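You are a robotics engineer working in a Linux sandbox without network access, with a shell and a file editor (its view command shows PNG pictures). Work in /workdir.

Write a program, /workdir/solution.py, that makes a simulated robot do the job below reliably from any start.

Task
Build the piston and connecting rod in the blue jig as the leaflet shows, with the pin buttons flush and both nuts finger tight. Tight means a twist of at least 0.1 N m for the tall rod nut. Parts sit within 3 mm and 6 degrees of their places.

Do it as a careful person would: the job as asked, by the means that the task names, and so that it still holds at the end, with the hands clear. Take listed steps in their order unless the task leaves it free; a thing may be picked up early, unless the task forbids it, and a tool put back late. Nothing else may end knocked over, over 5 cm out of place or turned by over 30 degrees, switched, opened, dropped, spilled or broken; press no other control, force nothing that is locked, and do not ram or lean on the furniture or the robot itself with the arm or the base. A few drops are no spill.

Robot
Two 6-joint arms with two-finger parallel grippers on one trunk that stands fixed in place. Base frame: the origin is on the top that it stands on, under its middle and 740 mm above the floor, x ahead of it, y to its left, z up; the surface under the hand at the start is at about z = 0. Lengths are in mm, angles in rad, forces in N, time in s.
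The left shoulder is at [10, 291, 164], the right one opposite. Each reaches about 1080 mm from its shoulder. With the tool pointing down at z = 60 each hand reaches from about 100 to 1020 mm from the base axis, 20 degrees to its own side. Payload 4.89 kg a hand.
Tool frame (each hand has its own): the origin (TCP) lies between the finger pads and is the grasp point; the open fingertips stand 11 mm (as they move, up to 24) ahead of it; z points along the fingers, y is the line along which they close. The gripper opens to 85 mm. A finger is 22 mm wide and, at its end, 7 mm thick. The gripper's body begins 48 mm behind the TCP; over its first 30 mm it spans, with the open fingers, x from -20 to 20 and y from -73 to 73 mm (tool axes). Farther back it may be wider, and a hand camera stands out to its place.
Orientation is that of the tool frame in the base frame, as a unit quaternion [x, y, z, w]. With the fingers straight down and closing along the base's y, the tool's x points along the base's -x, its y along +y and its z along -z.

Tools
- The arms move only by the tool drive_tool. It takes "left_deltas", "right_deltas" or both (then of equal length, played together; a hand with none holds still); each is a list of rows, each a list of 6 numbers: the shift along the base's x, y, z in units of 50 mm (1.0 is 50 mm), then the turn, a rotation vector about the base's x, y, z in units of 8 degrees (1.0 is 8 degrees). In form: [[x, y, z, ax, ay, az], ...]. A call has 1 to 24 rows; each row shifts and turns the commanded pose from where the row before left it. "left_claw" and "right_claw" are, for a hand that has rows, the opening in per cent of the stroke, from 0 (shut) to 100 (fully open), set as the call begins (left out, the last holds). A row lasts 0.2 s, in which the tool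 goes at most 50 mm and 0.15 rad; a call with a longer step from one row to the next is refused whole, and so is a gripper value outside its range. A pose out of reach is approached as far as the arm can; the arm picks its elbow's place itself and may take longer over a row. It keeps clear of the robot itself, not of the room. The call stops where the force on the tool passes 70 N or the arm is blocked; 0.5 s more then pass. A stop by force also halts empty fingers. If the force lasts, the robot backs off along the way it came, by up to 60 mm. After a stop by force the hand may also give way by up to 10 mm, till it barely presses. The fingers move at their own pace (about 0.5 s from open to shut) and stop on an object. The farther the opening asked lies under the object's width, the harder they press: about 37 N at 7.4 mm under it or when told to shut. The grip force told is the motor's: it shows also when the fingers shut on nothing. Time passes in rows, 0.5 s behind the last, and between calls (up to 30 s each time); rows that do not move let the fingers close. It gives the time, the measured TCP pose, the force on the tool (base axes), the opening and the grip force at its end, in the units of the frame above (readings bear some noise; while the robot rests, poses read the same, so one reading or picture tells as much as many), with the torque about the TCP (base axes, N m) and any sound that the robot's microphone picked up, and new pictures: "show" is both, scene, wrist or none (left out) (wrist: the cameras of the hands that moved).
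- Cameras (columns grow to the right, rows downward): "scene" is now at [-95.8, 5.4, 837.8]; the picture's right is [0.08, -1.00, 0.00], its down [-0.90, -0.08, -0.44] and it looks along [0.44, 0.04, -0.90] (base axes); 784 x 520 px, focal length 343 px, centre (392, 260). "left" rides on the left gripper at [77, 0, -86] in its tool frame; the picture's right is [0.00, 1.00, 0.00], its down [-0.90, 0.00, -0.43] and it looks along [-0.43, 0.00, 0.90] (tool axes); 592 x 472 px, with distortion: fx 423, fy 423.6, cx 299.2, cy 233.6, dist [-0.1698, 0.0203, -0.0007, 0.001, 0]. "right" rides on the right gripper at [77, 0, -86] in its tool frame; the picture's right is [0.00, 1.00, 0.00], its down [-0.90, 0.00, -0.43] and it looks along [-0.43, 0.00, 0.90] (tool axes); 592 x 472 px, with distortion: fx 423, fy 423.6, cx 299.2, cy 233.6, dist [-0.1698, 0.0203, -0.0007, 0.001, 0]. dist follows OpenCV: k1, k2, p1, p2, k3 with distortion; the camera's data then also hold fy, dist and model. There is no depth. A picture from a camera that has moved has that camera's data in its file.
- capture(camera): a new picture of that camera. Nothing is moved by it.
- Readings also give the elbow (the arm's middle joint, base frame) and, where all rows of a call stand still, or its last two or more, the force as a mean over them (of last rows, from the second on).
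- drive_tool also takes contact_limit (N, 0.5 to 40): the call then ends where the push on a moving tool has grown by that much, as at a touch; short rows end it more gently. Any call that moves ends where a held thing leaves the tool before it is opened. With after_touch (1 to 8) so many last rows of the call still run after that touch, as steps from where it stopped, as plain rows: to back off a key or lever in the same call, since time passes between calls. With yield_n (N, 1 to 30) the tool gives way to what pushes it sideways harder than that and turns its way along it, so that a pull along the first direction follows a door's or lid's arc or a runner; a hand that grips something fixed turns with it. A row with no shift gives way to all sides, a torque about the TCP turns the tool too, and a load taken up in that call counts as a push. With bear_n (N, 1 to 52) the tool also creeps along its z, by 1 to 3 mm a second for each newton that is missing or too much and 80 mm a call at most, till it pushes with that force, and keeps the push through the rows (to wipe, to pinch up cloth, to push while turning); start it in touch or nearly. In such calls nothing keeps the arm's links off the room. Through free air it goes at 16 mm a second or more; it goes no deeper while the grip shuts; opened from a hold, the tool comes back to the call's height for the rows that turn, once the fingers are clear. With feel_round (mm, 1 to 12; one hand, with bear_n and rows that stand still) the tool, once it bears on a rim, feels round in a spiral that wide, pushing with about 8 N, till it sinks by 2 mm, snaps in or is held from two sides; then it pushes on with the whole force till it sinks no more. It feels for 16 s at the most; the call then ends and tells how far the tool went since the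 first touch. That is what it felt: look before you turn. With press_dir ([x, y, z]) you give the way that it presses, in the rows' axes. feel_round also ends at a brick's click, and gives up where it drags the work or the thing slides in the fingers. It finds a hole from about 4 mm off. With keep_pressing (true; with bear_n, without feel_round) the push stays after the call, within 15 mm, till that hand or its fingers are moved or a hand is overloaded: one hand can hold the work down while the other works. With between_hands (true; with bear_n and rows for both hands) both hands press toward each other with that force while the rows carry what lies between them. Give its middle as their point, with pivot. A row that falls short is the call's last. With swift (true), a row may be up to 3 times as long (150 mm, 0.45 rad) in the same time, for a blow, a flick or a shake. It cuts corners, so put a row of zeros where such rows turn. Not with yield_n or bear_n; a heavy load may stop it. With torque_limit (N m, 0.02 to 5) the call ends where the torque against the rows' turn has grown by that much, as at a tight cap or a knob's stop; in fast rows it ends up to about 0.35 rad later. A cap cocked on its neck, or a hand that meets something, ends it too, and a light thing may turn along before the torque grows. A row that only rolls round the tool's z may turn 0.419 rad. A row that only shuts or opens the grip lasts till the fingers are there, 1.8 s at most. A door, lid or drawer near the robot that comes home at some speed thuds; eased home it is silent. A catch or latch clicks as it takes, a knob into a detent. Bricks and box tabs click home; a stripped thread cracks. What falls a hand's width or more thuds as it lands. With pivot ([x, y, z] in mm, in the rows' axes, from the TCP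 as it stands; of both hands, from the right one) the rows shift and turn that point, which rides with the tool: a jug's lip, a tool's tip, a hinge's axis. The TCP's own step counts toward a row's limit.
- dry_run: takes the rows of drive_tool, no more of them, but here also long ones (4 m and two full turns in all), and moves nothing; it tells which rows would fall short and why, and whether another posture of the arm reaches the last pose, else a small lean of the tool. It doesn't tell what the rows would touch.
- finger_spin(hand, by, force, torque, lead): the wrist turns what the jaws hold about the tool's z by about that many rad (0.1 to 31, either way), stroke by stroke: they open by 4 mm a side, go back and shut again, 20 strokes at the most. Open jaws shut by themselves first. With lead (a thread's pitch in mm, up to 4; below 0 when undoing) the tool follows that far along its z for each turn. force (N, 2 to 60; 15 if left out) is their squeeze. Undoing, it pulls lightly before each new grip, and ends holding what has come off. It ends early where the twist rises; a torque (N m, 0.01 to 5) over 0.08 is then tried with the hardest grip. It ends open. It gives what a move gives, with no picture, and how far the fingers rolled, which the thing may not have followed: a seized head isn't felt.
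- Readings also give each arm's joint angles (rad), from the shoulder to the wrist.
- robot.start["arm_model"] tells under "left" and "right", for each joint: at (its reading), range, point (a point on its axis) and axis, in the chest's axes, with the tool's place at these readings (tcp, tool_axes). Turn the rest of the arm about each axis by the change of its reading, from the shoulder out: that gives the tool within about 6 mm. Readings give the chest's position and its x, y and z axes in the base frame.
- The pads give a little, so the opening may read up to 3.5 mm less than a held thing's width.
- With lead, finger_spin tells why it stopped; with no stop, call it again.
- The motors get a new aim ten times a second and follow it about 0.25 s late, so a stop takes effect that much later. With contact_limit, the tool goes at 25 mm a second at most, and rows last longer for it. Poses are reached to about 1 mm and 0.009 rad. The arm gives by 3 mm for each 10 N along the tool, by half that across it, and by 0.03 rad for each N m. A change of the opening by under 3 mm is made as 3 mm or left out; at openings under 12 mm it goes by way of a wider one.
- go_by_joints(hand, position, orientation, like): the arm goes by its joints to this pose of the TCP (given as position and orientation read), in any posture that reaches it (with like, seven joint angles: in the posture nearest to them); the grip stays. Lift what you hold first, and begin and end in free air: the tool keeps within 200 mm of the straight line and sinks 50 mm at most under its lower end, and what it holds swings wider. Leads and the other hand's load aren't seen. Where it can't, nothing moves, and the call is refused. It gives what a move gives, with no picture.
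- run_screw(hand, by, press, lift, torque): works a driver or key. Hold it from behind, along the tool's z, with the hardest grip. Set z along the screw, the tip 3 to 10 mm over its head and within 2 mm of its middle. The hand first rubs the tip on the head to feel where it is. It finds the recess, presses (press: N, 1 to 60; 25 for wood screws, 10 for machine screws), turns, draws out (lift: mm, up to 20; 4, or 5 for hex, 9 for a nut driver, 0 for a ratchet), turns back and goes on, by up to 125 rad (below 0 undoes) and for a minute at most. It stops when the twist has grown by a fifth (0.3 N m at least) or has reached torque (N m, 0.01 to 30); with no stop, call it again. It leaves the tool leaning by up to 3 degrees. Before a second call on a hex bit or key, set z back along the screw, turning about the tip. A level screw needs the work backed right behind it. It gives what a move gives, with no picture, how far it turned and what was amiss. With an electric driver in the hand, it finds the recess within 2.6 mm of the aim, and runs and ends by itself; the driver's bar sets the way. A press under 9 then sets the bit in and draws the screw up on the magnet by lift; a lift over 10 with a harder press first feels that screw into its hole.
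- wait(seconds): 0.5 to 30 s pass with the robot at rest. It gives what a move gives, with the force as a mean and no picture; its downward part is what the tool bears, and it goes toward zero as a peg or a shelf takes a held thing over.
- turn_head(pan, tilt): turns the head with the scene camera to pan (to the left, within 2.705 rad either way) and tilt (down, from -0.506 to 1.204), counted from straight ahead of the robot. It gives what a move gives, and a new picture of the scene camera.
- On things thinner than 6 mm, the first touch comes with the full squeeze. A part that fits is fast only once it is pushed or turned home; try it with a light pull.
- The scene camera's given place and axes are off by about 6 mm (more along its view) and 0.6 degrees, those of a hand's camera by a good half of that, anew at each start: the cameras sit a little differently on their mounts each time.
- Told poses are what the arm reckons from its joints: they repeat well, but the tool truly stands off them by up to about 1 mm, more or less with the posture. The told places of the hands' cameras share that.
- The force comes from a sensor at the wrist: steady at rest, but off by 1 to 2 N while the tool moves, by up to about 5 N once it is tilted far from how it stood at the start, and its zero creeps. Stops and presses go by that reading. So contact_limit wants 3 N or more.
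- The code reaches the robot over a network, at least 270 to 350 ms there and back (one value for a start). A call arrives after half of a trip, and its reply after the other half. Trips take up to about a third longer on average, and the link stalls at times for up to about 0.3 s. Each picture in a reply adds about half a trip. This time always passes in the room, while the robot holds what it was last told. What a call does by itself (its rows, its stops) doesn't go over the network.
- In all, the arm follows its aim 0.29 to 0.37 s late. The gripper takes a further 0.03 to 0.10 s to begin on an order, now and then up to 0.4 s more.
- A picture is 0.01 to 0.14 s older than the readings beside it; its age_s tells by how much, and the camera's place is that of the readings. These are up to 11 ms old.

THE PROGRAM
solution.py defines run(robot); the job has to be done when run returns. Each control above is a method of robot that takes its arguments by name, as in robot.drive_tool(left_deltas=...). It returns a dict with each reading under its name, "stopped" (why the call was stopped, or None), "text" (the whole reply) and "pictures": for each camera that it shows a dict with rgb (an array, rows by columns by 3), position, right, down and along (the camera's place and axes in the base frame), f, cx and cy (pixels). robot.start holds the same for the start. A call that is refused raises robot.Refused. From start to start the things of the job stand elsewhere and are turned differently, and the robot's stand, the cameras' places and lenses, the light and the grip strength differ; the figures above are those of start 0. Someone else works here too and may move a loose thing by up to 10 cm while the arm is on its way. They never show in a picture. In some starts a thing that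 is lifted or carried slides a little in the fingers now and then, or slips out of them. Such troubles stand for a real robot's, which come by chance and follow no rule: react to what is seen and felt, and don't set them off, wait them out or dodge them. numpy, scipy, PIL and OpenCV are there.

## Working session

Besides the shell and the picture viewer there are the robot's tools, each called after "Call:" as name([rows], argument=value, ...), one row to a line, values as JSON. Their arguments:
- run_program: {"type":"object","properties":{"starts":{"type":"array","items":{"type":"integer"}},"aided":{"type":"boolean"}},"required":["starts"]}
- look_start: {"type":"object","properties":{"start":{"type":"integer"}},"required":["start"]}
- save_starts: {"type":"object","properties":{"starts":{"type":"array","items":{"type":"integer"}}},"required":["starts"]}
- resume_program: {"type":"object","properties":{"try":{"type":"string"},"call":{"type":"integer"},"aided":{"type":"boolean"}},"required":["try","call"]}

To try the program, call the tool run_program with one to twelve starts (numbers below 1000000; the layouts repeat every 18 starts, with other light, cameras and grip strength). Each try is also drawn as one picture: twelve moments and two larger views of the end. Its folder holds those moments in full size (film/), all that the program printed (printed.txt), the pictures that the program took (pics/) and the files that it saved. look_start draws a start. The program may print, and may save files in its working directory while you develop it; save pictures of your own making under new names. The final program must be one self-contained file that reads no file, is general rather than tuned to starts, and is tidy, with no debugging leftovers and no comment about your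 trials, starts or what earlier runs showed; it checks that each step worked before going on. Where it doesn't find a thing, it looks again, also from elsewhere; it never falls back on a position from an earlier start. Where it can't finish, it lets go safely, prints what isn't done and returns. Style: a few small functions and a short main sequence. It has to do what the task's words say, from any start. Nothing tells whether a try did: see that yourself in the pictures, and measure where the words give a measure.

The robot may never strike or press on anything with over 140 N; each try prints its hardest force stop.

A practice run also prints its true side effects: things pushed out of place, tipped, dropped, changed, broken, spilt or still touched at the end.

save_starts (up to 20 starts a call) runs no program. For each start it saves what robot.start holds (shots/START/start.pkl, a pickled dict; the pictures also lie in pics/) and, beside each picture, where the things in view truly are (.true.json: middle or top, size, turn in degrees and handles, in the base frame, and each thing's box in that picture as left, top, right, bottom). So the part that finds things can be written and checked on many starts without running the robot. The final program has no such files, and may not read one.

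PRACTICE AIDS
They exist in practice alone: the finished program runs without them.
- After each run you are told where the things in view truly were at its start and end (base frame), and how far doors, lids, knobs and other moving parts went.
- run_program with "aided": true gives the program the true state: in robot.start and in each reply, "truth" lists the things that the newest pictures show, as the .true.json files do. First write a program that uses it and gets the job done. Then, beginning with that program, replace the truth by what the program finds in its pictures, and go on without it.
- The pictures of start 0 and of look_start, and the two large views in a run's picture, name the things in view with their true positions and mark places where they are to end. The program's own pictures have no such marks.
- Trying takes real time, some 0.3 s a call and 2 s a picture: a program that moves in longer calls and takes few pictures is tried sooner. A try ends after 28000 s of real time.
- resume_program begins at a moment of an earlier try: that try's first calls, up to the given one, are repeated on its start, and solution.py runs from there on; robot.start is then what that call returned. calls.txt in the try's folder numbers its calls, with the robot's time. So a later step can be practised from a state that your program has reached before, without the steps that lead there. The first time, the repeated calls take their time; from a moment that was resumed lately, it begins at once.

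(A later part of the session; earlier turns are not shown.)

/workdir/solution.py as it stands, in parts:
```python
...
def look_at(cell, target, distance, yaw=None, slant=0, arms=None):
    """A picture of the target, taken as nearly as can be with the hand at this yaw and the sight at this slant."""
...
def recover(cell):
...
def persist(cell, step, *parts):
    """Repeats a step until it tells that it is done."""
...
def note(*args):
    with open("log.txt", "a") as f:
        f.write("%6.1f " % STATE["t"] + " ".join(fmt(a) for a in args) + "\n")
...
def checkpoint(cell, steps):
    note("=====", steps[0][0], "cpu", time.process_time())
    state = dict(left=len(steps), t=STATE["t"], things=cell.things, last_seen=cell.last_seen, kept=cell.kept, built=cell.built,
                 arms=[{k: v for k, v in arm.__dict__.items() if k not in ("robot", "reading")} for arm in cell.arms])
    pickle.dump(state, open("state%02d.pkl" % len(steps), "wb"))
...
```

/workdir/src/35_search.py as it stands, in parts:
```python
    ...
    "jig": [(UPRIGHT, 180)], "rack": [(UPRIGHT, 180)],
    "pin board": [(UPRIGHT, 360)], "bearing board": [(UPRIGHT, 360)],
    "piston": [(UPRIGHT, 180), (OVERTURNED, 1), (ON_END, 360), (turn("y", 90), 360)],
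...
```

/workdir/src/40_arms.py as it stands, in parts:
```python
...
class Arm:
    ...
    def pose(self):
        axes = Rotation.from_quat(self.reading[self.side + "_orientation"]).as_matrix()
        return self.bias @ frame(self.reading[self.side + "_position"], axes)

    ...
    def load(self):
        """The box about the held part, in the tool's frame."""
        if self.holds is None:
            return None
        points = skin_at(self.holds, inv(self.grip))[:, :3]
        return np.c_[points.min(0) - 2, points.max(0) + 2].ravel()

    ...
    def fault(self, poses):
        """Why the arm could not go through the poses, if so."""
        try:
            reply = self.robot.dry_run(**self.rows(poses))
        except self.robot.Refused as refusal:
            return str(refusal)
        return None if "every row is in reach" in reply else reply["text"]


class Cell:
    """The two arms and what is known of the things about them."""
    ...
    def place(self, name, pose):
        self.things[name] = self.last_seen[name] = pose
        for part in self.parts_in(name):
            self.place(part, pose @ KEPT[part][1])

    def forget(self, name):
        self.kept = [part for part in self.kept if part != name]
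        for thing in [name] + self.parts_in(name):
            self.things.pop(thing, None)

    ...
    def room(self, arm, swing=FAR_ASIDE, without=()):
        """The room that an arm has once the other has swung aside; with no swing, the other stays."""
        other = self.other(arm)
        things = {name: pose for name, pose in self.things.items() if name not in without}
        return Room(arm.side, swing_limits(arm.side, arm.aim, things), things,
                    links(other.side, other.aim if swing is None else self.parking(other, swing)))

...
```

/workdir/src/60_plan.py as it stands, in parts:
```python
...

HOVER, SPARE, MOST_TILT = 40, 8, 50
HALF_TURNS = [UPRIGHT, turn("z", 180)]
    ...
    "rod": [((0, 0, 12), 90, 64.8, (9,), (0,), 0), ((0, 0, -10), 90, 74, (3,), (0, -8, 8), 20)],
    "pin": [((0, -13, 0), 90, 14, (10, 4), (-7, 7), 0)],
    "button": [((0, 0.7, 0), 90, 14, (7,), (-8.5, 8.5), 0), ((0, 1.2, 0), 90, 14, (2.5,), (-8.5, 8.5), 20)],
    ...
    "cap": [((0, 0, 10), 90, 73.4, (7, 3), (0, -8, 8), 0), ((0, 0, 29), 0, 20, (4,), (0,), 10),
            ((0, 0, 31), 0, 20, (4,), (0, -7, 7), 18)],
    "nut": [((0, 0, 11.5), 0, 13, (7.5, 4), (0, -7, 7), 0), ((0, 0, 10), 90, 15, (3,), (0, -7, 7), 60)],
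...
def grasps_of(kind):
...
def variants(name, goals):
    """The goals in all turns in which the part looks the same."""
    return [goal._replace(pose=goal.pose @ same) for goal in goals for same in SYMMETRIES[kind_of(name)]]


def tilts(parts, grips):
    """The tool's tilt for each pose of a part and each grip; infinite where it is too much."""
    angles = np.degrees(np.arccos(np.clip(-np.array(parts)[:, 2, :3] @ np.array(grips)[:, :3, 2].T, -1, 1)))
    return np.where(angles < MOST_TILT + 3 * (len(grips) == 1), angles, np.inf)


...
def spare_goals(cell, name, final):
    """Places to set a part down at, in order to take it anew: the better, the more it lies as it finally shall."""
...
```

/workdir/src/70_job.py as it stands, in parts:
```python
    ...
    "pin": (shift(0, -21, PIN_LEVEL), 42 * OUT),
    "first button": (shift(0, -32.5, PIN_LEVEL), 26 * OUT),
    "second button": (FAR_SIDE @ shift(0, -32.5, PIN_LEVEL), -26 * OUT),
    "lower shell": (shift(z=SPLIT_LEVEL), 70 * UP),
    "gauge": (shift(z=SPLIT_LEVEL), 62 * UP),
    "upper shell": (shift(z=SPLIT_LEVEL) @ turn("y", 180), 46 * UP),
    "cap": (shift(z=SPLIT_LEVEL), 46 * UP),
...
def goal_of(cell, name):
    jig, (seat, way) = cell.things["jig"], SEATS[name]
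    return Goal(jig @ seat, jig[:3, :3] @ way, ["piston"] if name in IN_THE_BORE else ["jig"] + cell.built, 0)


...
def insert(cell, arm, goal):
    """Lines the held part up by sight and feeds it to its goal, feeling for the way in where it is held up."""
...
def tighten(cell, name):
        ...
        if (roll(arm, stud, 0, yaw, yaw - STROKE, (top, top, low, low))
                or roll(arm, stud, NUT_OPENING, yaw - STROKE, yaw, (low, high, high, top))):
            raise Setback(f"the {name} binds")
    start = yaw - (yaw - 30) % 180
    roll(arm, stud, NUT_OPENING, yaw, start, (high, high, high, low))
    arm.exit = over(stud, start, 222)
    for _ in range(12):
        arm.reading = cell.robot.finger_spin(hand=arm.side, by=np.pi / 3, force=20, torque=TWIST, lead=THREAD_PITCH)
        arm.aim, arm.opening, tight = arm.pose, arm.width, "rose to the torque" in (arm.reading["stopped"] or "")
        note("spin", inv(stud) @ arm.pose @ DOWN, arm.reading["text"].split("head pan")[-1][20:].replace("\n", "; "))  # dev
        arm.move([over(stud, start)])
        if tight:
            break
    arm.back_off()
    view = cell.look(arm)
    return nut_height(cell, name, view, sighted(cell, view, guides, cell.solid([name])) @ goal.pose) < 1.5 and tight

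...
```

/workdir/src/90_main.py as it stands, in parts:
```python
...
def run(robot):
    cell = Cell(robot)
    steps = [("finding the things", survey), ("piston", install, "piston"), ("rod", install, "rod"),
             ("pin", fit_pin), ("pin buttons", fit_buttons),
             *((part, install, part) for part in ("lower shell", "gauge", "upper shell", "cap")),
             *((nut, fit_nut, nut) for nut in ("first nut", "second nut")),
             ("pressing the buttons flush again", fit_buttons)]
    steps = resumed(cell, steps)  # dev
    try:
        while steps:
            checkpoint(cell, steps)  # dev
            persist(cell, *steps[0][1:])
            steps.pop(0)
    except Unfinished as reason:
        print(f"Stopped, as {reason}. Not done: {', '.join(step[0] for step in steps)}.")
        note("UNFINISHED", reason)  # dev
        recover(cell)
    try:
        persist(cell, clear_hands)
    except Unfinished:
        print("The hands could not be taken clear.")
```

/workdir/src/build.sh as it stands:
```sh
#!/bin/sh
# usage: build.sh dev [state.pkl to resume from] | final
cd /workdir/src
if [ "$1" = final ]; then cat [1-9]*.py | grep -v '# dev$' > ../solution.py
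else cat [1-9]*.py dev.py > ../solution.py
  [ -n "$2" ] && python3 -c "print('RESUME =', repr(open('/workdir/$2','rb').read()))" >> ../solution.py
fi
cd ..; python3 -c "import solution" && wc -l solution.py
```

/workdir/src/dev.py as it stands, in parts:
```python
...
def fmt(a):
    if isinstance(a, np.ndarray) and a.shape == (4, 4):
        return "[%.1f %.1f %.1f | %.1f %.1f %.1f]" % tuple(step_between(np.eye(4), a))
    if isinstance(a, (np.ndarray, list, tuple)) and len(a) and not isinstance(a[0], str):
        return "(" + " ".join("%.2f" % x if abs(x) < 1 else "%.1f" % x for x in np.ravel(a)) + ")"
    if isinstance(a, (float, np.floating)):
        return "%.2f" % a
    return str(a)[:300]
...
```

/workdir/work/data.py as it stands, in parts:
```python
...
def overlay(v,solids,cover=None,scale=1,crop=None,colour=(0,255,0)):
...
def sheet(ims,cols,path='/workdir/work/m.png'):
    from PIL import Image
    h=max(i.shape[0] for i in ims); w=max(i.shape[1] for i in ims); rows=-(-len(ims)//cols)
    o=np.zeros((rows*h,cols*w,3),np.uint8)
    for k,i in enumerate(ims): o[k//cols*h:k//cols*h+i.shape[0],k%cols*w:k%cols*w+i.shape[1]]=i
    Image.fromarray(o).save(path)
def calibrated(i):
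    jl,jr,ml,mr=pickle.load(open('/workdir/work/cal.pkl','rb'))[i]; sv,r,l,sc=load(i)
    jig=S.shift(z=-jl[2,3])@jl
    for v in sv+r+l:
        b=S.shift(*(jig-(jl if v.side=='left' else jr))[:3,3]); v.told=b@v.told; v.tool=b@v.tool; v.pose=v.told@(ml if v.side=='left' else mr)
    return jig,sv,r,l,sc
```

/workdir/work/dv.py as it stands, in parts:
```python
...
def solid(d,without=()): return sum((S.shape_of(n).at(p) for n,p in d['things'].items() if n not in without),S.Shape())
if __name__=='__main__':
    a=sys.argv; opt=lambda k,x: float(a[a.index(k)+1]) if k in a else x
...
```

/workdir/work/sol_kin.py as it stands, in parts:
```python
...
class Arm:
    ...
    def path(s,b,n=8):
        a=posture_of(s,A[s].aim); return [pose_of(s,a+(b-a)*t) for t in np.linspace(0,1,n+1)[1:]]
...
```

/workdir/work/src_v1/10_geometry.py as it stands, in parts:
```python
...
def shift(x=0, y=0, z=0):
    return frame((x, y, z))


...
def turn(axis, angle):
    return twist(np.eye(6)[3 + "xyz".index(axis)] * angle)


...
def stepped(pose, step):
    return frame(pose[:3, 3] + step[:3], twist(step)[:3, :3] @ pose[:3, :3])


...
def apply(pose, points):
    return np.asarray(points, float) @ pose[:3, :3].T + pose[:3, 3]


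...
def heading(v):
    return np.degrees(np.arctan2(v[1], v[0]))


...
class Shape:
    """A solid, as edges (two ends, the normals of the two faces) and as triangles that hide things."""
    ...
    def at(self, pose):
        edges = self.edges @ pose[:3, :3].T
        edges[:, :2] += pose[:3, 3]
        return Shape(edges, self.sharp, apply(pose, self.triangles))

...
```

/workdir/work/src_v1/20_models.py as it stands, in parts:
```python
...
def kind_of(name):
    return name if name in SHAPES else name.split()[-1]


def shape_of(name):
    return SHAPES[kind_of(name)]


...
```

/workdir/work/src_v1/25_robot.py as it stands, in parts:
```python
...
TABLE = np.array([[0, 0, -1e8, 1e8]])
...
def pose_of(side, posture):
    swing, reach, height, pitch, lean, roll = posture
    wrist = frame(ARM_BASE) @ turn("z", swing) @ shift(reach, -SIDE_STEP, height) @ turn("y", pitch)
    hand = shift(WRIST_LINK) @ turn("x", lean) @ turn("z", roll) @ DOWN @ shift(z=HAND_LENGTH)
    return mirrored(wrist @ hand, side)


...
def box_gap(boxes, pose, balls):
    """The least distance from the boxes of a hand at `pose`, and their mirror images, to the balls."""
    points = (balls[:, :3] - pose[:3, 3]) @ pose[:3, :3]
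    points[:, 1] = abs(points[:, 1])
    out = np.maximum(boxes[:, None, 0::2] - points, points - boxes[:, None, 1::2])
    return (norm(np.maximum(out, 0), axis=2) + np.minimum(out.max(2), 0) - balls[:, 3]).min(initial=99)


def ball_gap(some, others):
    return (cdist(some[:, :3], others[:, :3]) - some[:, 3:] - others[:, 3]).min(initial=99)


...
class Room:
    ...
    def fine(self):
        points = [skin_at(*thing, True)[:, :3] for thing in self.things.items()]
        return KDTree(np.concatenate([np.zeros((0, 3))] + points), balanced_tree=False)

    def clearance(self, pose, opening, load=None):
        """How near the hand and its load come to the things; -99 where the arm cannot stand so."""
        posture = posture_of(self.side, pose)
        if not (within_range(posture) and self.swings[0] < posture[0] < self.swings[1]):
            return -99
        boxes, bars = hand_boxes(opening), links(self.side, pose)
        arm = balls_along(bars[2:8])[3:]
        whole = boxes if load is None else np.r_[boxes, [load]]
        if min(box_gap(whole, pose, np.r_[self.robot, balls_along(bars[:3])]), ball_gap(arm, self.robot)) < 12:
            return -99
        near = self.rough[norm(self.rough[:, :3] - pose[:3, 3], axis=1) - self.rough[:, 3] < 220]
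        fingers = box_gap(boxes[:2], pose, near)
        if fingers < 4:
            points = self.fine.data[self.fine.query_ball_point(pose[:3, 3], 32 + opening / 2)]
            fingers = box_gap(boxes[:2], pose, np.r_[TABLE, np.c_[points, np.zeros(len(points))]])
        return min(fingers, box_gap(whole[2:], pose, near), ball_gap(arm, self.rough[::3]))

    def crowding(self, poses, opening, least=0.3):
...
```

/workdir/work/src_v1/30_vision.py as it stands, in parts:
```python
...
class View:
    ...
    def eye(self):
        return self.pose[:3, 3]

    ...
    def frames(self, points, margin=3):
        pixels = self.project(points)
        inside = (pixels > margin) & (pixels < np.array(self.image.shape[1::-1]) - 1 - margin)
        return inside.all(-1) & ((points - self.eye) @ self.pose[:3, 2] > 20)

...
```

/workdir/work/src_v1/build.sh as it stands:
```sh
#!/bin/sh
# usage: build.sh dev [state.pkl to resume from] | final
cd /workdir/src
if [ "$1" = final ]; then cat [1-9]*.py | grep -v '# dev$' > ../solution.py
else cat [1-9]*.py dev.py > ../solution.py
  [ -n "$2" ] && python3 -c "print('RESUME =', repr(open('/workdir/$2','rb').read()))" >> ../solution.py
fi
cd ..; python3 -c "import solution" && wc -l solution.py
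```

```bash
cd /workdir; cat > work/fake.py <<'EOF'
"""kinematic dry run of the planner: fake.py layouts..."""
import sys,pickle,time,os,numpy as np
sys.path.insert(0,'/workdir'); import solution as S
from numpy.linalg import inv
from scipy.spatial.transform import Rotation
class Fake:
    class Refused(Exception): pass
    def __init__(s):
        s.pose={k:S.pose_of(k,(-30,330,600,0,0,0)) for k in S.SIDES}; s.w={k:85 for k in S.SIDES}; s.t=0; s.start=s.read(); s.next_width=0
    def read(s,stopped=None):
        r=dict(t=s.t,stopped=stopped,text='')
        for k in S.SIDES: r.update({k+'_position':s.pose[k][:3,3].copy(),k+'_orientation':Rotation.from_matrix(s.pose[k][:3,:3]).as_quat(),k+'_width':s.w[k],k+'_force':[0,0,0]})
        return r
    def drive_tool(s,**a):
        for k in S.SIDES:
            rows=a.get(k+'_deltas',[]); assert len(rows)<=24
            for row in rows:
                st=np.array(row)*S.ROW_UNITS
                assert np.linalg.norm(st[:3])<=50.01 and (np.linalg.norm(st[3:])<8.6 or np.linalg.norm(st[3:5])<0.5 and abs(st[5])<24),st
                s.pose[k]=S.stepped(s.pose[k],st); s.t+=0.2
            if k+'_claw' in a: s.w[k]=a[k+'_claw']*.85 or s.next_width
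        s.t+=1; return s.read()
    def dry_run(s,**a): return {'every row is in reach':1}
    def finger_spin(s,**a): return s.read('rose to the torque')
LOG=[]
S.note=lambda *a: LOG.append(a); S.watch=S.checkpoint=lambda *a:None
for i in map(int,sys.argv[1:]):
    robot=Fake(); things=pickle.load(open(f'/workdir/work/things{i}.pkl','rb')); LOG.clear()
    if (inv(things['jig'])@things['pin board'])[1,3]>0: things['jig']=things['jig']@S.turn('z',180)
    def survey(cell):
        for n,p in things.items(): cell.place(n,p)
        return True
    S.survey=survey
    class V: tool=np.eye(4)
    S.Cell.look=lambda s,arm: V
    def confirm(cell,name,view): robot.next_width=[l for l in LOG if l[0]=='take'][-1][-2].width if 0 else S._w
    S.confirm=confirm
    old=getattr(S,'_plans',None) or S.plans; S._plans=old
    def plans(*a):
        for p in old(*a): S._w=p[1].width; yield p
    S.plans=plans
    S.grip_seen=lambda cell,arm,view: arm.grip
    S.sighted=lambda *a: np.eye(4)
    S.inspect=lambda cell,arm,name,goal: cell.place(name,goal.pose)
    S.shows_brass=lambda *a: True
    h=[0]
    def nut_height(*a): h[0]+=1; return 7.5*(h[0]%2)
    S.nut_height=nut_height
    S.find=lambda cell,name,*a: cell.place(name,cell.last_seen[name])
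    t=time.process_time(); S.run(robot)
    out=[]
    for l in LOG:
        if l[0]=='take':
            kind=S.kind_of(l[1]); out.append('%s:%s c%d t%s'%(l[1].replace('first ','1').replace('second ','2')[:6],l[2][0],l[5],'/'.join('%.0f'%x for x in l[6])))
        if l[0] in('SETBACK','UNFINISHED'): out.append(str(l[1]))
    print(i,'cpu %.0f sim %.0f'%(time.process_time()-t,robot.t),' '.join(out),flush=True)
EOF
export OMP_NUM_THREADS=1 OPENBLAS_NUM_THREADS=1; (timeout 560 python3 work/fake.py 0 1 2 3 4 5 6 7 8 > work/a.txt 2>&1 &  timeout 560 python3 work/fake.py 9 10 11 12 13 14 15 16 17 > work/b.txt 2>&1; wait); cut -c1-420 work/a.txt work/b.txt
```

```text
0 cpu 68 sim 573 piston:l c0 t0/0 rod:l c0 t0/0 pin:l c25 t15/15 1butto:l c28 t35/15 2butto:r c28 t19/15 lower :r c44 t0/0 gauge:r c0 t0/0 upper :r c20 t0/0 cap:r c25 t15/15 1nut:r c17 t15/15 2nut:r c17 t0/0
Setback: the second nut cannot be taken
Setback: the second nut cannot be taken
Setback: the second nut cannot be taken
Setback: the second nut cannot be taken
Setback: the second nut cannot be taken
Setback: the second nut cannot be taken
Setback: the second nut cannot be taken
Setback: the second nut cannot be taken
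Setback: the second nut cannot be taken
Setback: the second nut cannot be taken
Setback: the second nut cannot be taken
Setback: the second nut cannot be taken
Stopped, as all attempts failed. Not done: second nut, pressing the buttons flush again.
1 cpu 97 sim 468 piston:r c0 t0/0 rod:r c0 t0/0 pin:r c25 t15/15 1butto:l c28 t11/29 1butto:l c28 t1/15 2butto:l c28 t19/15 lower :l c44 t0/0 gauge:l c0 t0/0 upper :l c20 t15/15 cap:l c0 t0/0 1nut:l c17 t0/0 the second nut cannot be taken the second nut cannot be taken the second nut cannot be taken the second nut cannot be taken the second nut cannot be taken the second nut cannot be taken the second nut cannot be t
2 cpu 55 sim 576 piston:r c0 t0/0 rod:r c0 t0/0 pin:r c25 t15/15 1butto:r c28 t35/15 2butto:l c28 t19/15 lower :l c24 t15/15 gauge:l c0 t15/15 upper :l c20 t15/15 cap:l c18 t1/0 1nut:l c17 t0/0 2nut:l c67 t15/15
3 cpu 54 sim 544 piston:r c0 t0/0 rod:r c0 t0/0 pin:l c25 t15/33 1butto:l c28 t35/15 2butto:r c28 t35/15 lower :r c44 t0/0 gauge:r c0 t0/0 upper :r c20 t0/0 cap:r c0 t0/0 1nut:r c17 t29/30 2nut:r c17 t0/0
4 cpu 90 sim 588 piston:r c10 t0/0 piston:r c0 t0/0 rod:r c0 t0/0 pin:l c25 t15/15 1butto:l c28 t19/15 2butto:r c28 t19/15 lower :r c44 t0/0 gauge:r c0 t0/0 upper :r c20 t0/0 cap:r c12 t15/15 1nut:r c17 t0/0 2nut:r c17 t15/15
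Setback: the cap cannot be taken
Setback: the cap cannot be taken
Setback: the cap cannot be taken
Setback: the cap cannot be taken
Setback: the cap cannot be taken
Setback: the cap cannot be taken
Setback: the cap cannot be taken
Setback: the cap cannot be taken
Setback: the cap cannot be taken
Setback: the cap cannot be taken
Setback: the cap cannot be taken
Setback: the cap cannot be taken
Stopped, as all attempts failed. Not done: cap, first nut, second nut, pressing the buttons flush again.
5 cpu 56 sim 291 piston:r c0 t0/0 rod:r c0 t0/0 pin:l c25 t15/15 1butto:l c28 t35/15 2butto:r c28 t35/15 lower :r c44 t0/0 gauge:r c0 t0/0 upper :r c20 t0/0 the cap cannot be taken the cap cannot be taken the cap cannot be taken the cap cannot be taken the cap cannot be taken the cap cannot be taken the cap cannot be taken the cap cannot be taken the cap cannot be taken the cap cannot be taken the cap cannot be taken
6 cpu 73 sim 607 piston:r c0 t0/0 rod:r c0 t0/0 pin:l c25 t15/15 1butto:l c28 t11/29 1butto:l c28 t1/15 2butto:r c28 t35/15 lower :r c44 t0/0 gauge:r c0 t0/0 upper :r c20 t0/0 cap:l c18 t0/0 1nut:r c7 t0/0 2nut:r c17 t0/0
9 cpu 67 sim 582 piston:r c0 t0/0 rod:r c0 t0/0 pin:l c25 t15/15 1butto:l c28 t35/15 2butto:r c28 t35/15 lower :r c44 t0/0 gauge:r c0 t0/0 upper :r c20 t0/0 cap:r c0 t1/0 1nut:r c17 t0/0 2nut:r c17 t30/30
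10 cpu 55 sim 550 piston:l c0 t0/0 rod:l c0 t0/0 pin:l c25 t15/15 1butto:l c28 t35/15 2butto:r c28 t19/15 lower :r c44 t0/0 gauge:r c0 t0/0 upper :r c20 t0/0 cap:r c18 t0/0 1nut:r c17 t0/0 2nut:r c10 t15/15
11 cpu 60 sim 546 piston:r c0 t0/0 rod:r c0 t0/0 pin:l c25 t15/15 1butto:l c28 t35/15 2butto:r c28 t19/15 lower :r c44 t0/0 gauge:r c0 t0/0 upper :r c20 t0/0 cap:r c18 t22/15 1nut:r c7 t0/0 2nut:r c60 t15/15
Setback: the second nut cannot be taken
Setback: the second nut cannot be taken
Setback: the second nut cannot be taken
Setback: the second nut cannot be taken
Setback: the second nut cannot be taken
Setback: the second nut cannot be taken
Setback: the second nut cannot be taken
Setback: the second nut cannot be taken
Setback: the second nut cannot be taken
Setback: the second nut cannot be taken
Setback: the second nut cannot be taken
Setback: the second nut cannot be taken
Stopped, as all attempts failed. Not done: second nut, pressing the buttons flush again.
12 cpu 76 sim 414 piston:l c0 t0/0 rod:l c0 t0/0 pin:l c25 t15/15 1butto:l c28 t35/15 2butto:r c28 t35/15 lower :r c44 t0/0 gauge:r c0 t0/0 upper :r c20 t0/0 cap:r c18 t0/0 1nut:r c7 t0/0 the second nut cannot be taken the second nut cannot be taken the second nut cannot be taken the second nut cannot be taken the second nut cannot be taken the second nut cannot be taken the second nut cannot be taken the second nut 
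13 cpu 72 sim 564 piston:l c0 t0/0 rod:l c0 t0/0 pin:l c25 t15/15 1butto:l c28 t19/15 2butto:r c28 t19/15 lower :r c44 t0/0 gauge:r c0 t0/0 upper :r c20 t0/0 cap:r c18 t0/0 1nut:l c17 t0/0 2nut:l c7 t0/0
Setback: the cap cannot be taken
Setback: the cap cannot be taken
Setback: the cap cannot be taken
Setback: the cap cannot be taken
Setback: the cap cannot be taken
Setback: the cap cannot be taken
Setback: the cap cannot be taken
Setback: the cap cannot be taken
Setback: the cap cannot be taken
Setback: the cap cannot be taken
Setback: the cap cannot be taken
Setback: the cap cannot be taken
Stopped, as all attempts failed. Not done: cap, first nut, second nut, pressing the buttons flush again.
14 cpu 61 sim 280 piston:r c0 t0/0 rod:l c0 t0/0 pin:l c25 t15/15 1butto:l c28 t35/15 2butto:r c28 t35/15 lower :r c44 t0/0 gauge:r c0 t0/0 upper :r c20 t0/0 the cap cannot be taken the cap cannot be taken the cap cannot be taken the cap cannot be taken the cap cannot be taken the cap cannot be taken the cap cannot be taken the cap cannot be taken the cap cannot be taken the cap cannot be taken the cap cannot be take
```

```bash
cd /workdir; cat > work/t_plan.py <<'EOF'
import sys,pickle,time,numpy as np
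sys.argv,args=sys.argv[:1],sys.argv[1:]
sys.path.insert(0,'/workdir/work'); import fake; from fake import S,inv
ORDER=["piston","rod","pin","first button","second button","lower shell","gauge","upper shell","cap","first nut","second nut"]
def setup(i,name):
    cell=S.Cell(fake.Fake()); things=pickle.load(open(f'/workdir/work/things{i}.pkl','rb'))
    if (inv(things['jig'])@things['pin board'])[1,3]>0: things['jig']=things['jig']@S.turn('z',180)
    for n,p in things.items(): cell.place(n,p)
    for n in ORDER[:ORDER.index(name)]:
        cell.forget(n); g=S.goal_of(cell,n).pose
        if n=='pin': g=g@S.shift(0,21)
        if 'button' in n: g=g@S.shift(0,6)
        cell.place(n,g); cell.built.append(n)
    return cell
def explain(cell,name,goals,arm,top=25):
    part,goals=cell.things[name],S.variants(name,goals); grasps=S.grasps_of(S.kind_of(name))
    a=S.tilts([part],[g.pose for g in grasps])[0]; b=S.tilts([g.pose for g in goals],[g.pose for g in grasps])
    r0,r1=cell.room(arm),cell.room(arm,without=[name]); rows=[]
    for k,g in enumerate(grasps):
        if a[k]<np.inf and b[:,k].min()<np.inf: rows.append((g.cost+a[k]+b[:,k].min(),k))
    for c,k in sorted(rows)[:top]:
        g=grasps[k]; tool=part@g.pose
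        src=min(r0.clearance(tool,g.opening),r1.clearance(tool,g.width))
        dst=max(min(r1.clearance(goals[j].pose@g.pose,w) for w in (g.width,min(85,g.width+8))) for j in np.argsort(b[:,k])[:6] if b[j,k]<np.inf)
        print('c%.0f'%g.cost,'w',g.width,g.opening,'tilt %.0f/%.0f'%(a[k],b[:,k].min()),S.fmt(g.pose),'src %.1f dst %.1f'%(src,dst))
if __name__=='__main__':
    cell=setup(int(args[0]),args[1]); print(S.fmt(cell.things[args[1]]))
    explain(cell,args[1],[S.goal_of(cell,args[1])],cell.arms[int(args[2])],int(args[3]))
EOF
export OMP_NUM_THREADS=1; python3 work/t_plan.py 0 "lower shell" 1 14;  python3 work/t_plan.py 0 "pin" 0 60 | awk 'NR%4==1'; python3 work/t_plan.py 0 "first nut" 1 40 | awk 'NR%3==1'
```

```text
[367.7 -221.3 43.9 | 0.0 0.0 0.5]
c0 w 25.2 39.2 tilt 0/0 [0.0 -0.0 -4.9 | -0.0 -180.0 -0.0] src -8.4 dst 2.6
c0 w 25.2 39.2 tilt 0/0 [0.0 -0.0 -4.9 | -180.0 0.0 0.0] src -8.4 dst 2.6
c7 w 25.2 39.2 tilt 0/0 [7.0 -0.0 -4.9 | -0.0 -180.0 -0.0] src -8.4 dst 2.6
c7 w 25.2 39.2 tilt 0/0 [7.0 -0.0 -4.9 | -180.0 0.0 0.0] src -8.4 dst 2.6
c7 w 25.2 39.2 tilt 0/0 [-7.0 0.0 -4.9 | -0.0 -180.0 -0.0] src -8.4 dst 2.6
c7 w 25.2 39.2 tilt 0/0 [-7.0 0.0 -4.9 | -180.0 0.0 0.0] src -8.4 dst 2.6
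c10 w 25.2 39.2 tilt 0/0 [-10.0 0.0 -2.3 | -0.0 -180.0 -0.0] src -5.9 dst 2.6
c10 w 25.2 39.2 tilt 0/0 [-10.0 0.0 -2.3 | -180.0 0.0 0.0] src -5.9 dst 2.6
c10 w 25.2 39.2 tilt 0/0 [10.0 0.0 -2.3 | 180.0 0.0 0.0] src -5.9 dst 2.6
c10 w 25.2 39.2 tilt 0/0 [10.0 0.0 -2.3 | 0.0 180.0 0.0] src -5.9 dst 2.6
c10 w 25.2 32.2 tilt 0/0 [0.0 -0.0 -4.9 | -0.0 -180.0 -0.0] src -5.2 dst 2.6
c10 w 25.2 32.2 tilt 0/0 [0.0 -0.0 -4.9 | -180.0 0.0 0.0] src -5.2 dst 2.6
c17 w 25.2 39.2 tilt 0/0 [-3.0 0.0 -2.3 | -0.0 -180.0 -0.0] src -5.9 dst 2.6
c17 w 25.2 39.2 tilt 0/0 [-3.0 0.0 -2.3 | -180.0 0.0 0.0] src -5.9 dst 2.6
[264.1 305.0 38.4 | 0.0 -0.0 -145.2]
c7 w 14 28 tilt 0/0 [-0.0 -20.0 14.5 | 127.3 127.3 -0.0] src -99.0 dst -1.4
c7 w 14 28 tilt 0/0 [0.0 20.0 14.5 | -127.3 127.3 0.0] src 3.0 dst -1.4
c17 w 14 21 tilt 0/0 [-0.0 -20.0 14.5 | 127.3 127.3 -0.0] src -99.0 dst -1.4
c17 w 14 21 tilt 0/0 [0.0 20.0 14.5 | -127.3 127.3 0.0] src 3.0 dst -1.4
c25 w 14 28 tilt 0/0 [-0.0 -20.0 20.5 | 127.3 127.3 -0.0] src -99.0 dst -1.4
c25 w 14 28 tilt 0/0 [0.0 20.0 20.5 | -127.3 127.3 0.0] src 3.0 dst -1.4
c35 w 14 21 tilt 0/0 [-0.0 -20.0 20.5 | 127.3 127.3 -0.0] src -99.0 dst -1.4
c35 w 14 21 tilt 0/0 [0.0 20.0 20.5 | -127.3 127.3 0.0] src 3.0 dst -1.4
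c7 w 14 28 tilt 15/15 [0.0 23.5 12.2 | 119.3 -119.3 15.7] src 0.6 dst 0.5
c7 w 14 28 tilt 15/15 [-0.0 -16.0 15.8 | 119.3 119.3 -15.7] src 3.0 dst -17.5
c7 w 14 28 tilt 15/15 [-0.0 -23.5 12.2 | -119.3 -119.3 -15.7] src -99.0 dst 0.5
c7 w 14 28 tilt 15/15 [0.0 16.0 15.8 | -119.3 119.3 15.7] src -99.0 dst -17.5
c7 w 14 28 tilt 30/0 [-7.2 20.0 12.5 | -110.4 110.4 -29.6] src -6.4 dst -1.4
c7 w 14 28 tilt 30/0 [-7.2 -6.0 12.5 | -110.4 110.4 -29.6] src -6.4 dst -14.0
c7 w 14 28 tilt 30/0 [7.2 -20.0 12.5 | -110.4 -110.4 29.6] src -99.0 dst -1.4
[253.9 -371.1 0.6 | -0.0 0.0 55.0]
c0 w 13 27 tilt 0/0 [0.0 0.0 28.5 | 90.0 -155.9 0.0] src -99.0 dst 1.7
c0 w 13 27 tilt 0/0 [-0.0 0.0 28.5 | 90.0 155.9 -0.0] src -99.0 dst 1.7
c7 w 13 27 tilt 0/0 [-7.0 0.0 28.5 | -0.0 -180.0 -0.0] src -99.0 dst 2.7
c7 w 13 27 tilt 0/0 [3.5 6.1 28.5 | 155.9 90.0 -0.0] src -99.0 dst 2.7
c7 w 13 27 tilt 0/0 [-3.5 6.1 28.5 | 155.9 -90.0 0.0] src -99.0 dst 2.7
c7 w 13 27 tilt 0/0 [3.5 -6.1 28.5 | 90.0 155.9 -0.0] src -99.0 dst 2.7
c10 w 13 20 tilt 0/0 [0.0 0.0 28.5 | 90.0 -155.9 0.0] src -99.0 dst 1.7
c10 w 13 20 tilt 0/0 [-0.0 0.0 28.5 | 90.0 155.9 -0.0] src -99.0 dst 1.7
c10 w 13 27 tilt 0/0 [0.0 0.0 32.0 | 90.0 -155.9 0.0] src -99.0 dst 1.7
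c10 w 13 27 tilt 0/0 [-0.0 0.0 32.0 | 90.0 155.9 -0.0] src -99.0 dst 1.7
c17 w 13 20 tilt 0/0 [-7.0 0.0 28.5 | -0.0 -180.0 -0.0] src -99.0 dst 2.7
c17 w 13 20 tilt 0/0 [3.5 6.1 28.5 | 155.9 90.0 -0.0] src -99.0 dst 2.7
c17 w 13 20 tilt 0/0 [-3.5 6.1 28.5 | 155.9 -90.0 0.0] src -99.0 dst 2.7
```

```bash
cd /workdir; python3 - <<'EOF'
def sub(path, old, new, count=1):
    s=open(path).read()
    assert s.count(old)>=1, (path, old[:60])
    open(path,'w').write(s.replace(old,new,count))
sub('src/60_plan.py','HOVER, SPARE, MOST_TILT = 40, 8, 50','HOVER, SPARE, MOST_TILT = 40, 8, 62')
sub('src/60_plan.py','''"pin": [((0, -13, 0), 90, 14, (10, 4), (-7, 7), 0)],''','''"pin": [((0, -14.5, 0), 90, 14, (9,), (-7, 7), 0), ((0, -13, 0), 90, 14, (4,), (-7, 7), 20)],''')
sub('src/60_plan.py','''((0, 0, 31), 0, 20, (4,), (0, -7, 7), 18)],''','''((0, 0, 31), 0, 20, (4,), (0, -7, 7), 18), ((0, 0, 14), 90, 73.4, (3,), (-4, 4), 20)],''')
sub('src/25_robot.py','''        fingers = box_gap(boxes[:2], pose, near)
        if fingers < 4:
            points = self.fine.data[self.fine.query_ball_point(pose[:3, 3], 32 + opening / 2)]
            fingers = box_gap(boxes[:2], pose, np.r_[TABLE, np.c_[points, np.zeros(len(points))]])
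        return min(fingers, box_gap(whole[2:], pose, near), ball_gap(arm, self.rough[::3]))
''','''        gaps = [box_gap(whole[3:], pose, near), ball_gap(arm, self.rough[::3])]
        for part, radius in ((boxes[:2], 30), (boxes[2:3], 34)):
            gap = box_gap(part, pose, near)
            if gap < 4:
                middles = apply(pose, part[0].reshape(3, 2).mean(1) * [(1, 1, 1), (1, -1, 1)])
                points = self.fine.data[np.concatenate(self.fine.query_ball_point(middles, radius)).astype(int)]
                gap = min(box_gap(part, pose, np.r_[TABLE, np.c_[points, np.zeros(len(points))]]), 8)
            gaps.append(gap)
        return min(gaps)
''')
EOF
src/build.sh dev; export OMP_NUM_THREADS=1; python3 work/t_plan.py 5 "cap" 1 60 | awk 'NR%2==1';  python3 work/t_plan.py 12 "second nut" 0 30 | awk 'NR%2==1'
```

```text
1818 solution.py
[358.1 -380.1 10.1 | 40.9 101.6 101.6]
c0 w 73.4 85 tilt 30/60 [0.0 7.2 14.1 | 90.7 90.7 -52.4] src -22.8 dst -0.3
c0 w 73.4 85 tilt 45/45 [0.0 5.9 15.9 | 100.8 100.8 -41.8] src -41.9 dst -0.3
c0 w 73.4 85 tilt 60/30 [0.0 4.1 17.2 | 110.4 110.4 -29.6] src -46.6 dst -0.3
c8 w 73.4 85 tilt 30/60 [0.0 11.2 7.2 | 90.7 90.7 -52.4] src -14.8 dst -1.1
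c8 w 73.4 85 tilt 30/60 [0.0 3.2 21.1 | 90.7 90.7 -52.4] src -30.7 dst 3.9
c8 w 73.4 85 tilt 45/45 [0.0 11.5 10.2 | 100.8 100.8 -41.8] src -41.5 dst -0.3
c8 w 73.4 85 tilt 45/45 [0.0 0.2 21.5 | 100.8 100.8 -41.8] src -43.0 dst 2.9
c8 w 73.4 85 tilt 60/30 [0.0 11.1 13.2 | 110.4 110.4 -29.6] src -40.0 dst -0.3
c8 w 73.4 85 tilt 60/30 [-0.0 -2.8 21.2 | 110.4 110.4 -29.6] src -48.0 dst 2.5
c10 w 73.4 80.4 tilt 30/60 [0.0 7.2 14.1 | 90.7 90.7 -52.4] src -22.8 dst -0.3
c10 w 73.4 80.4 tilt 45/45 [0.0 5.9 15.9 | 100.8 100.8 -41.8] src -41.9 dst -0.3
c10 w 73.4 80.4 tilt 60/30 [0.0 4.1 17.2 | 110.4 110.4 -29.6] src -46.6 dst -0.3
c12 w 73.4 85 tilt 30/60 [0.0 10.7 16.1 | 90.7 90.7 -52.4] src -22.6 dst -0.3
c12 w 73.4 85 tilt 45/45 [0.0 8.7 18.7 | 100.8 100.8 -41.8] src -40.1 dst 0.2
c12 w 73.4 85 tilt 60/30 [0.0 6.1 20.7 | 110.4 110.4 -29.6] src -45.5 dst 2.0
c18 w 73.4 80.4 tilt 30/60 [0.0 11.2 7.2 | 90.7 90.7 -52.4] src -14.8 dst -1.1
c18 w 73.4 80.4 tilt 30/60 [0.0 3.2 21.1 | 90.7 90.7 -52.4] src -30.7 dst 3.9
c18 w 73.4 80.4 tilt 45/45 [0.0 11.5 10.2 | 100.8 100.8 -41.8] src -41.5 dst -0.3
c18 w 73.4 80.4 tilt 45/45 [0.0 0.2 21.5 | 100.8 100.8 -41.8] src -43.0 dst 2.9
c18 w 73.4 80.4 tilt 60/30 [0.0 11.1 13.2 | 110.4 110.4 -29.6] src -40.0 dst -0.3
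c18 w 73.4 80.4 tilt 60/30 [-0.0 -2.8 21.2 | 110.4 110.4 -29.6] src -48.0 dst 2.5
c20 w 73.4 85 tilt 30/60 [0.0 14.7 9.2 | 90.7 90.7 -52.4] src -14.7 dst -0.3
c20 w 73.4 85 tilt 30/60 [0.0 6.7 23.1 | 90.7 90.7 -52.4] src -30.4 dst 4.1
c20 w 73.4 85 tilt 45/45 [0.0 14.4 13.0 | 100.8 100.8 -41.8] src -41.0 dst -0.3
c20 w 73.4 85 tilt 45/45 [0.0 3.0 24.4 | 100.8 100.8 -41.8] src -43.9 dst 4.1
c20 w 73.4 85 tilt 60/30 [0.0 13.1 16.7 | 110.4 110.4 -29.6] src -39.4 dst 1.0
c20 w 73.4 85 tilt 60/30 [-0.0 -0.8 24.7 | 110.4 110.4 -29.6] src -46.7 dst 4.1
c22 w 73.4 80.4 tilt 30/60 [0.0 10.7 16.1 | 90.7 90.7 -52.4] src -22.6 dst -0.3
c22 w 73.4 80.4 tilt 45/45 [0.0 8.7 18.7 | 100.8 100.8 -41.8] src -40.1 dst 0.2
c22 w 73.4 80.4 tilt 60/30 [0.0 6.1 20.7 | 110.4 110.4 -29.6] src -45.5 dst 2.0
[129.6 -62.6 8.6 | 76.2 73.5 63.9]
c0 w 13 27 tilt 59/45 [-6.0 10.4 23.5 | 69.2 119.8 -28.7] src -23.1 dst 2.7
c0 w 13 27 tilt 59/45 [6.0 10.4 23.5 | 128.7 74.3 -53.3] src -19.7 dst 2.7
c0 w 13 27 tilt 48/60 [-7.4 12.7 20.0 | 61.8 107.1 -35.7] src -21.3 dst 2.7
c0 w 13 27 tilt 48/60 [7.4 12.7 20.0 | 117.0 67.5 -67.5] src -19.5 dst 2.7
c7 w 13 27 tilt 59/45 [-8.5 14.7 18.6 | 69.2 119.8 -28.7] src -21.5 dst 1.0
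c7 w 13 27 tilt 59/45 [-3.5 6.1 28.5 | 69.2 119.8 -28.7] src -22.4 dst 2.9
c7 w 13 27 tilt 59/45 [8.5 14.7 18.6 | 128.7 74.3 -53.3] src -18.9 dst 1.0
c7 w 13 27 tilt 59/45 [3.5 6.1 28.5 | 128.7 74.3 -53.3] src -19.9 dst 2.9
c10 w 13 20 tilt 59/45 [-6.0 10.4 23.5 | 69.2 119.8 -28.7] src -23.1 dst 2.7
c10 w 13 20 tilt 59/45 [6.0 10.4 23.5 | 128.7 74.3 -53.3] src -19.7 dst 2.7
c7 w 13 27 tilt 48/60 [-9.1 15.8 13.9 | 61.8 107.1 -35.7] src -21.3 dst -0.2
c7 w 13 27 tilt 48/60 [-5.6 9.7 26.1 | 61.8 107.1 -35.7] src -19.3 dst 3.3
c7 w 13 27 tilt 48/60 [9.1 15.8 13.9 | 117.0 67.5 -67.5] src -21.0 dst -0.2
c7 w 13 27 tilt 48/60 [5.6 9.7 26.1 | 117.0 67.5 -67.5] src -20.0 dst 3.3
c10 w 13 27 tilt 59/45 [-7.2 12.5 26.0 | 69.2 119.8 -28.7] src -20.6 dst 2.9
```

```bash
cd /workdir; export OMP_NUM_THREADS=1; cat > work/t_plan2.py <<'EOF'
import sys; a=sys.argv[1:]; sys.path.insert(0,'/workdir/work'); from t_plan import *
cell=setup(int(a[0]),a[1]); goals=S.spare_goals(cell,a[1],S.goal_of(cell,a[1]))
print(len(goals), sorted({(tuple(g.pose[:2,3].round(-1)),round(g.cost)) for g in goals},key=lambda x:x[1])[:8])
t=time.time(); p=next(S.plans(cell,a[1],goals,cell.arms),None); print('plan',p and (p[0].side,S.fmt(p[1].pose),p[1][1:],S.fmt(p[2].pose),p[2].cost),time.time()-t)
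explain(cell,a[1],goals,cell.arms[int(a[2])],int(a[3]))
EOF
python3 work/t_plan2.py 5 cap 1 8; python3 work/t_plan2.py 12 "second nut" 0 8;  python3 work/t_plan2.py 1 "second nut" 0 8
```

```text
180 [((np.float64(330.0), np.float64(110.0)), 41), ((np.float64(330.0), np.float64(10.0)), 47), ((np.float64(350.0), np.float64(210.0)), 50), ((np.float64(410.0), np.float64(290.0)), 59), ((np.float64(310.0), np.float64(-90.0)), 76), ((np.float64(330.0), np.float64(90.0)), 266), ((np.float64(350.0), np.float64(120.0)), 266), ((np.float64(310.0), np.float64(120.0)), 266)]
plan None 1.7634809017181396
c0 w 73.4 85 tilt 0/0 [0.0 8.3 10.0 | 69.3 -69.3 69.3] src -3.7 dst 2.8
c0 w 73.4 85 tilt 0/0 [0.0 8.3 10.0 | 69.3 69.3 -69.3] src -3.7 dst 2.8
c8 w 73.4 85 tilt 0/0 [0.0 8.3 2.0 | 69.3 -69.3 69.3] src -3.7 dst 2.8
c8 w 73.4 85 tilt 0/0 [0.0 8.3 2.0 | 69.3 69.3 -69.3] src -3.7 dst 2.8
c8 w 73.4 85 tilt 0/0 [0.0 8.3 18.0 | 69.3 -69.3 69.3] src -2.2 dst 2.8
c8 w 73.4 85 tilt 0/0 [0.0 8.3 18.0 | 69.3 69.3 -69.3] src -2.2 dst 2.8
c10 w 73.4 80.4 tilt 0/0 [0.0 8.3 10.0 | 69.3 -69.3 69.3] src -3.6 dst 2.8
c10 w 73.4 80.4 tilt 0/0 [0.0 8.3 10.0 | 69.3 69.3 -69.3] src -3.6 dst 2.8
180 [((np.float64(370.0), np.float64(-30.0)), 35), ((np.float64(370.0), np.float64(-130.0)), 44), ((np.float64(390.0), np.float64(190.0)), 48), ((np.float64(150.0), np.float64(90.0)), 49), ((np.float64(370.0), np.float64(290.0)), 58), ((np.float64(360.0), np.float64(-30.0)), 280), ((np.float64(370.0), np.float64(-20.0)), 280), ((np.float64(370.0), np.float64(-40.0)), 280)]
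plan None 3.00433349609375
c0 w 13 27 tilt 30/30 [-8.2 14.2 7.1 | 76.5 -44.2 99.7] src -10.4 dst -9.2
c0 w 13 27 tilt 30/30 [-8.2 14.2 7.1 | 39.0 67.6 -50.9] src -10.4 dst -9.2
c0 w 13 27 tilt 30/30 [8.2 14.2 7.1 | 39.0 -67.6 50.9] src -99.0 dst -9.2
c0 w 13 27 tilt 30/30 [8.2 14.2 7.1 | 76.5 44.2 -99.7] src -99.0 dst -9.2
c0 w 13 27 tilt 31/31 [-8.5 14.7 11.5 | 90.7 -52.4 90.7] src -10.9 dst -9.7
c0 w 13 27 tilt 31/31 [-8.5 14.7 11.5 | 46.7 80.9 -46.7] src -10.9 dst -9.7
c0 w 13 27 tilt 31/31 [8.5 14.7 11.5 | 46.7 -80.9 46.7] src -10.9 dst -9.7
c0 w 13 27 tilt 31/31 [8.5 14.7 11.5 | 90.7 52.4 -90.7] src -99.0 dst -9.7
180 [((np.float64(330.0), np.float64(-10.0)), 30), ((np.float64(390.0), np.float64(70.0)), 38), ((np.float64(410.0), np.float64(-70.0)), 39), ((np.float64(330.0), np.float64(-130.0)), 42), ((np.float64(410.0), np.float64(170.0)), 47), ((np.float64(330.0), np.float64(-20.0)), 275), ((np.float64(320.0), np.float64(-10.0)), 275), ((np.float64(340.0), np.float64(-10.0)), 275)]
plan None 2.8642170429229736
c0 w 13 27 tilt 30/30 [8.2 14.2 7.1 | 39.0 -67.6 50.9] src -99.0 dst -9.2
c0 w 13 27 tilt 30/30 [8.2 14.2 7.1 | 76.5 44.2 -99.7] src -99.0 dst -9.2
c0 w 13 27 tilt 30/30 [-8.2 14.2 7.1 | 76.5 -44.2 99.7] src -99.0 dst -9.2
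c0 w 13 27 tilt 30/30 [-8.2 14.2 7.1 | 39.0 67.6 -50.9] src -99.0 dst -9.2
c0 w 13 27 tilt 31/31 [8.5 14.7 11.5 | 46.7 -80.9 46.7] src -99.0 dst -9.7
c0 w 13 27 tilt 31/31 [8.5 14.7 11.5 | 90.7 52.4 -90.7] src -99.0 dst -9.7
c0 w 13 27 tilt 31/31 [-8.5 14.7 11.5 | 90.7 -52.4 90.7] src -99.0 dst -9.7
c0 w 13 27 tilt 31/31 [-8.5 14.7 11.5 | 46.7 80.9 -46.7] src -99.0 dst -9.7
```

```bash
cd /workdir/work; export OMP_NUM_THREADS=1; cat > t_see.py <<'EOF'
from data import *
from numpy.linalg import norm
ims=[]
for spec in sys.argv[1:]:
    i,name=spec.split(':'); i=int(i); things=pickle.load(open(f'things{i}.pkl','rb')); jig,sv,r,l,sc=calibrated(i)
    p=things[name][:3,3]; vs=sorted((v for v in sv+r+l if v.frames(p,50)),key=lambda v:norm(v.eye-p))
    sol=sum((S.shape_of(n).at(q) for n,q in things.items()),S.Shape())
    ims.append(overlay(vs[0],[sol],None,3,(p,70)))
    print(spec,S.fmt(things[name]),'tilt %.0f'%np.degrees(np.arccos(things[name][2,2])),'top toward %.0f'%S.heading(things[name][:3,2]))
sheet(ims,3)
EOF
python3 t_see.py 5:cap 14:cap "12:second nut" "1:second nut" "15:second nut" "15:first nut"
```

```text
5:cap [358.1 -380.1 10.1 | 40.9 101.6 101.6] tilt 90 top toward 46
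14:cap [279.1 -341.9 9.0 | 87.8 -18.2 -18.5] tilt 89 top toward -113
12:second nut [129.6 -62.6 8.6 | 76.2 73.5 63.9] tilt 98 top toward -2
1:second nut [82.9 -9.2 8.5 | 79.2 68.5 59.6] tilt 98 top toward -8
15:second nut [177.2 20.0 8.3 | 77.5 71.4 64.8] tilt 97 top toward -3
15:first nut [298.3 22.4 10.5 | -0.0 0.0 40.7] tilt 0 top toward 109
```

View /workdir/work/m.png

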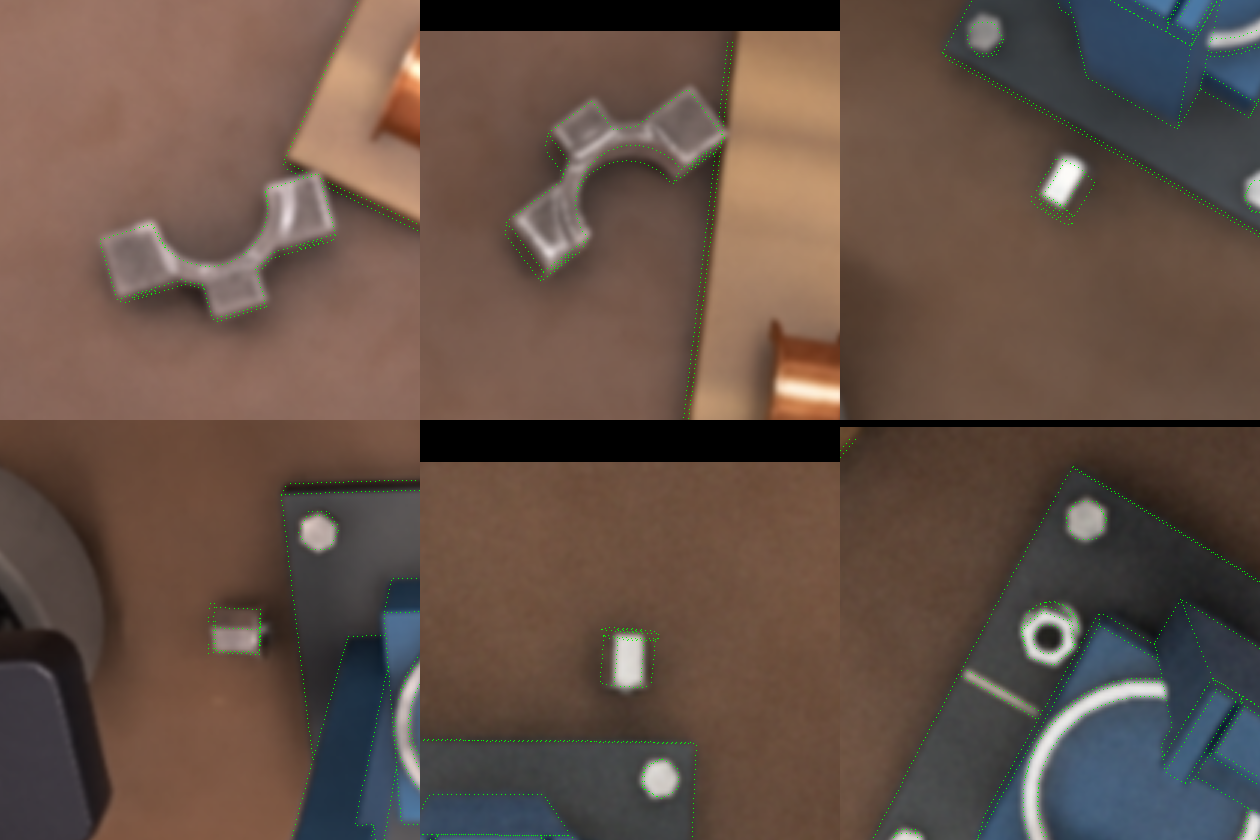

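```bash
cd /workdir
cat > work/exp10.py <<'EOF'

def run(robot):
    cell = Cell(robot)
    persist(cell, survey)
    checkpoint(cell, [("piston",)] * 11)
    name = min(("first nut", "second nut"), key=lambda n: cell.things[n][2, 2])
    place = apply(cell.things[name], (0, 0, 8))
    note("lying", name, cell.things[name])
    for distance, yaw, slant in ((220, 0, 0), (220, 90, 35), (220, -90, 35), (220, 60, 50), (220, -60, 50), (220, 120, 45), (220, -120, 45), (220, 0, 35), (170, 90, 50), (170, -90, 50)):
        try:
            for v in look_at(cell, place, distance, yaw, slant):
                note("view", distance, yaw, slant, v.eye - place)
        except Setback as e:
            note("SETBACK", e); recover(cell)
EOF
src/build.sh dev; cat work/exp10.py >> solution.py; python3 -c "import solution"
```

```text
1818 solution.py
```

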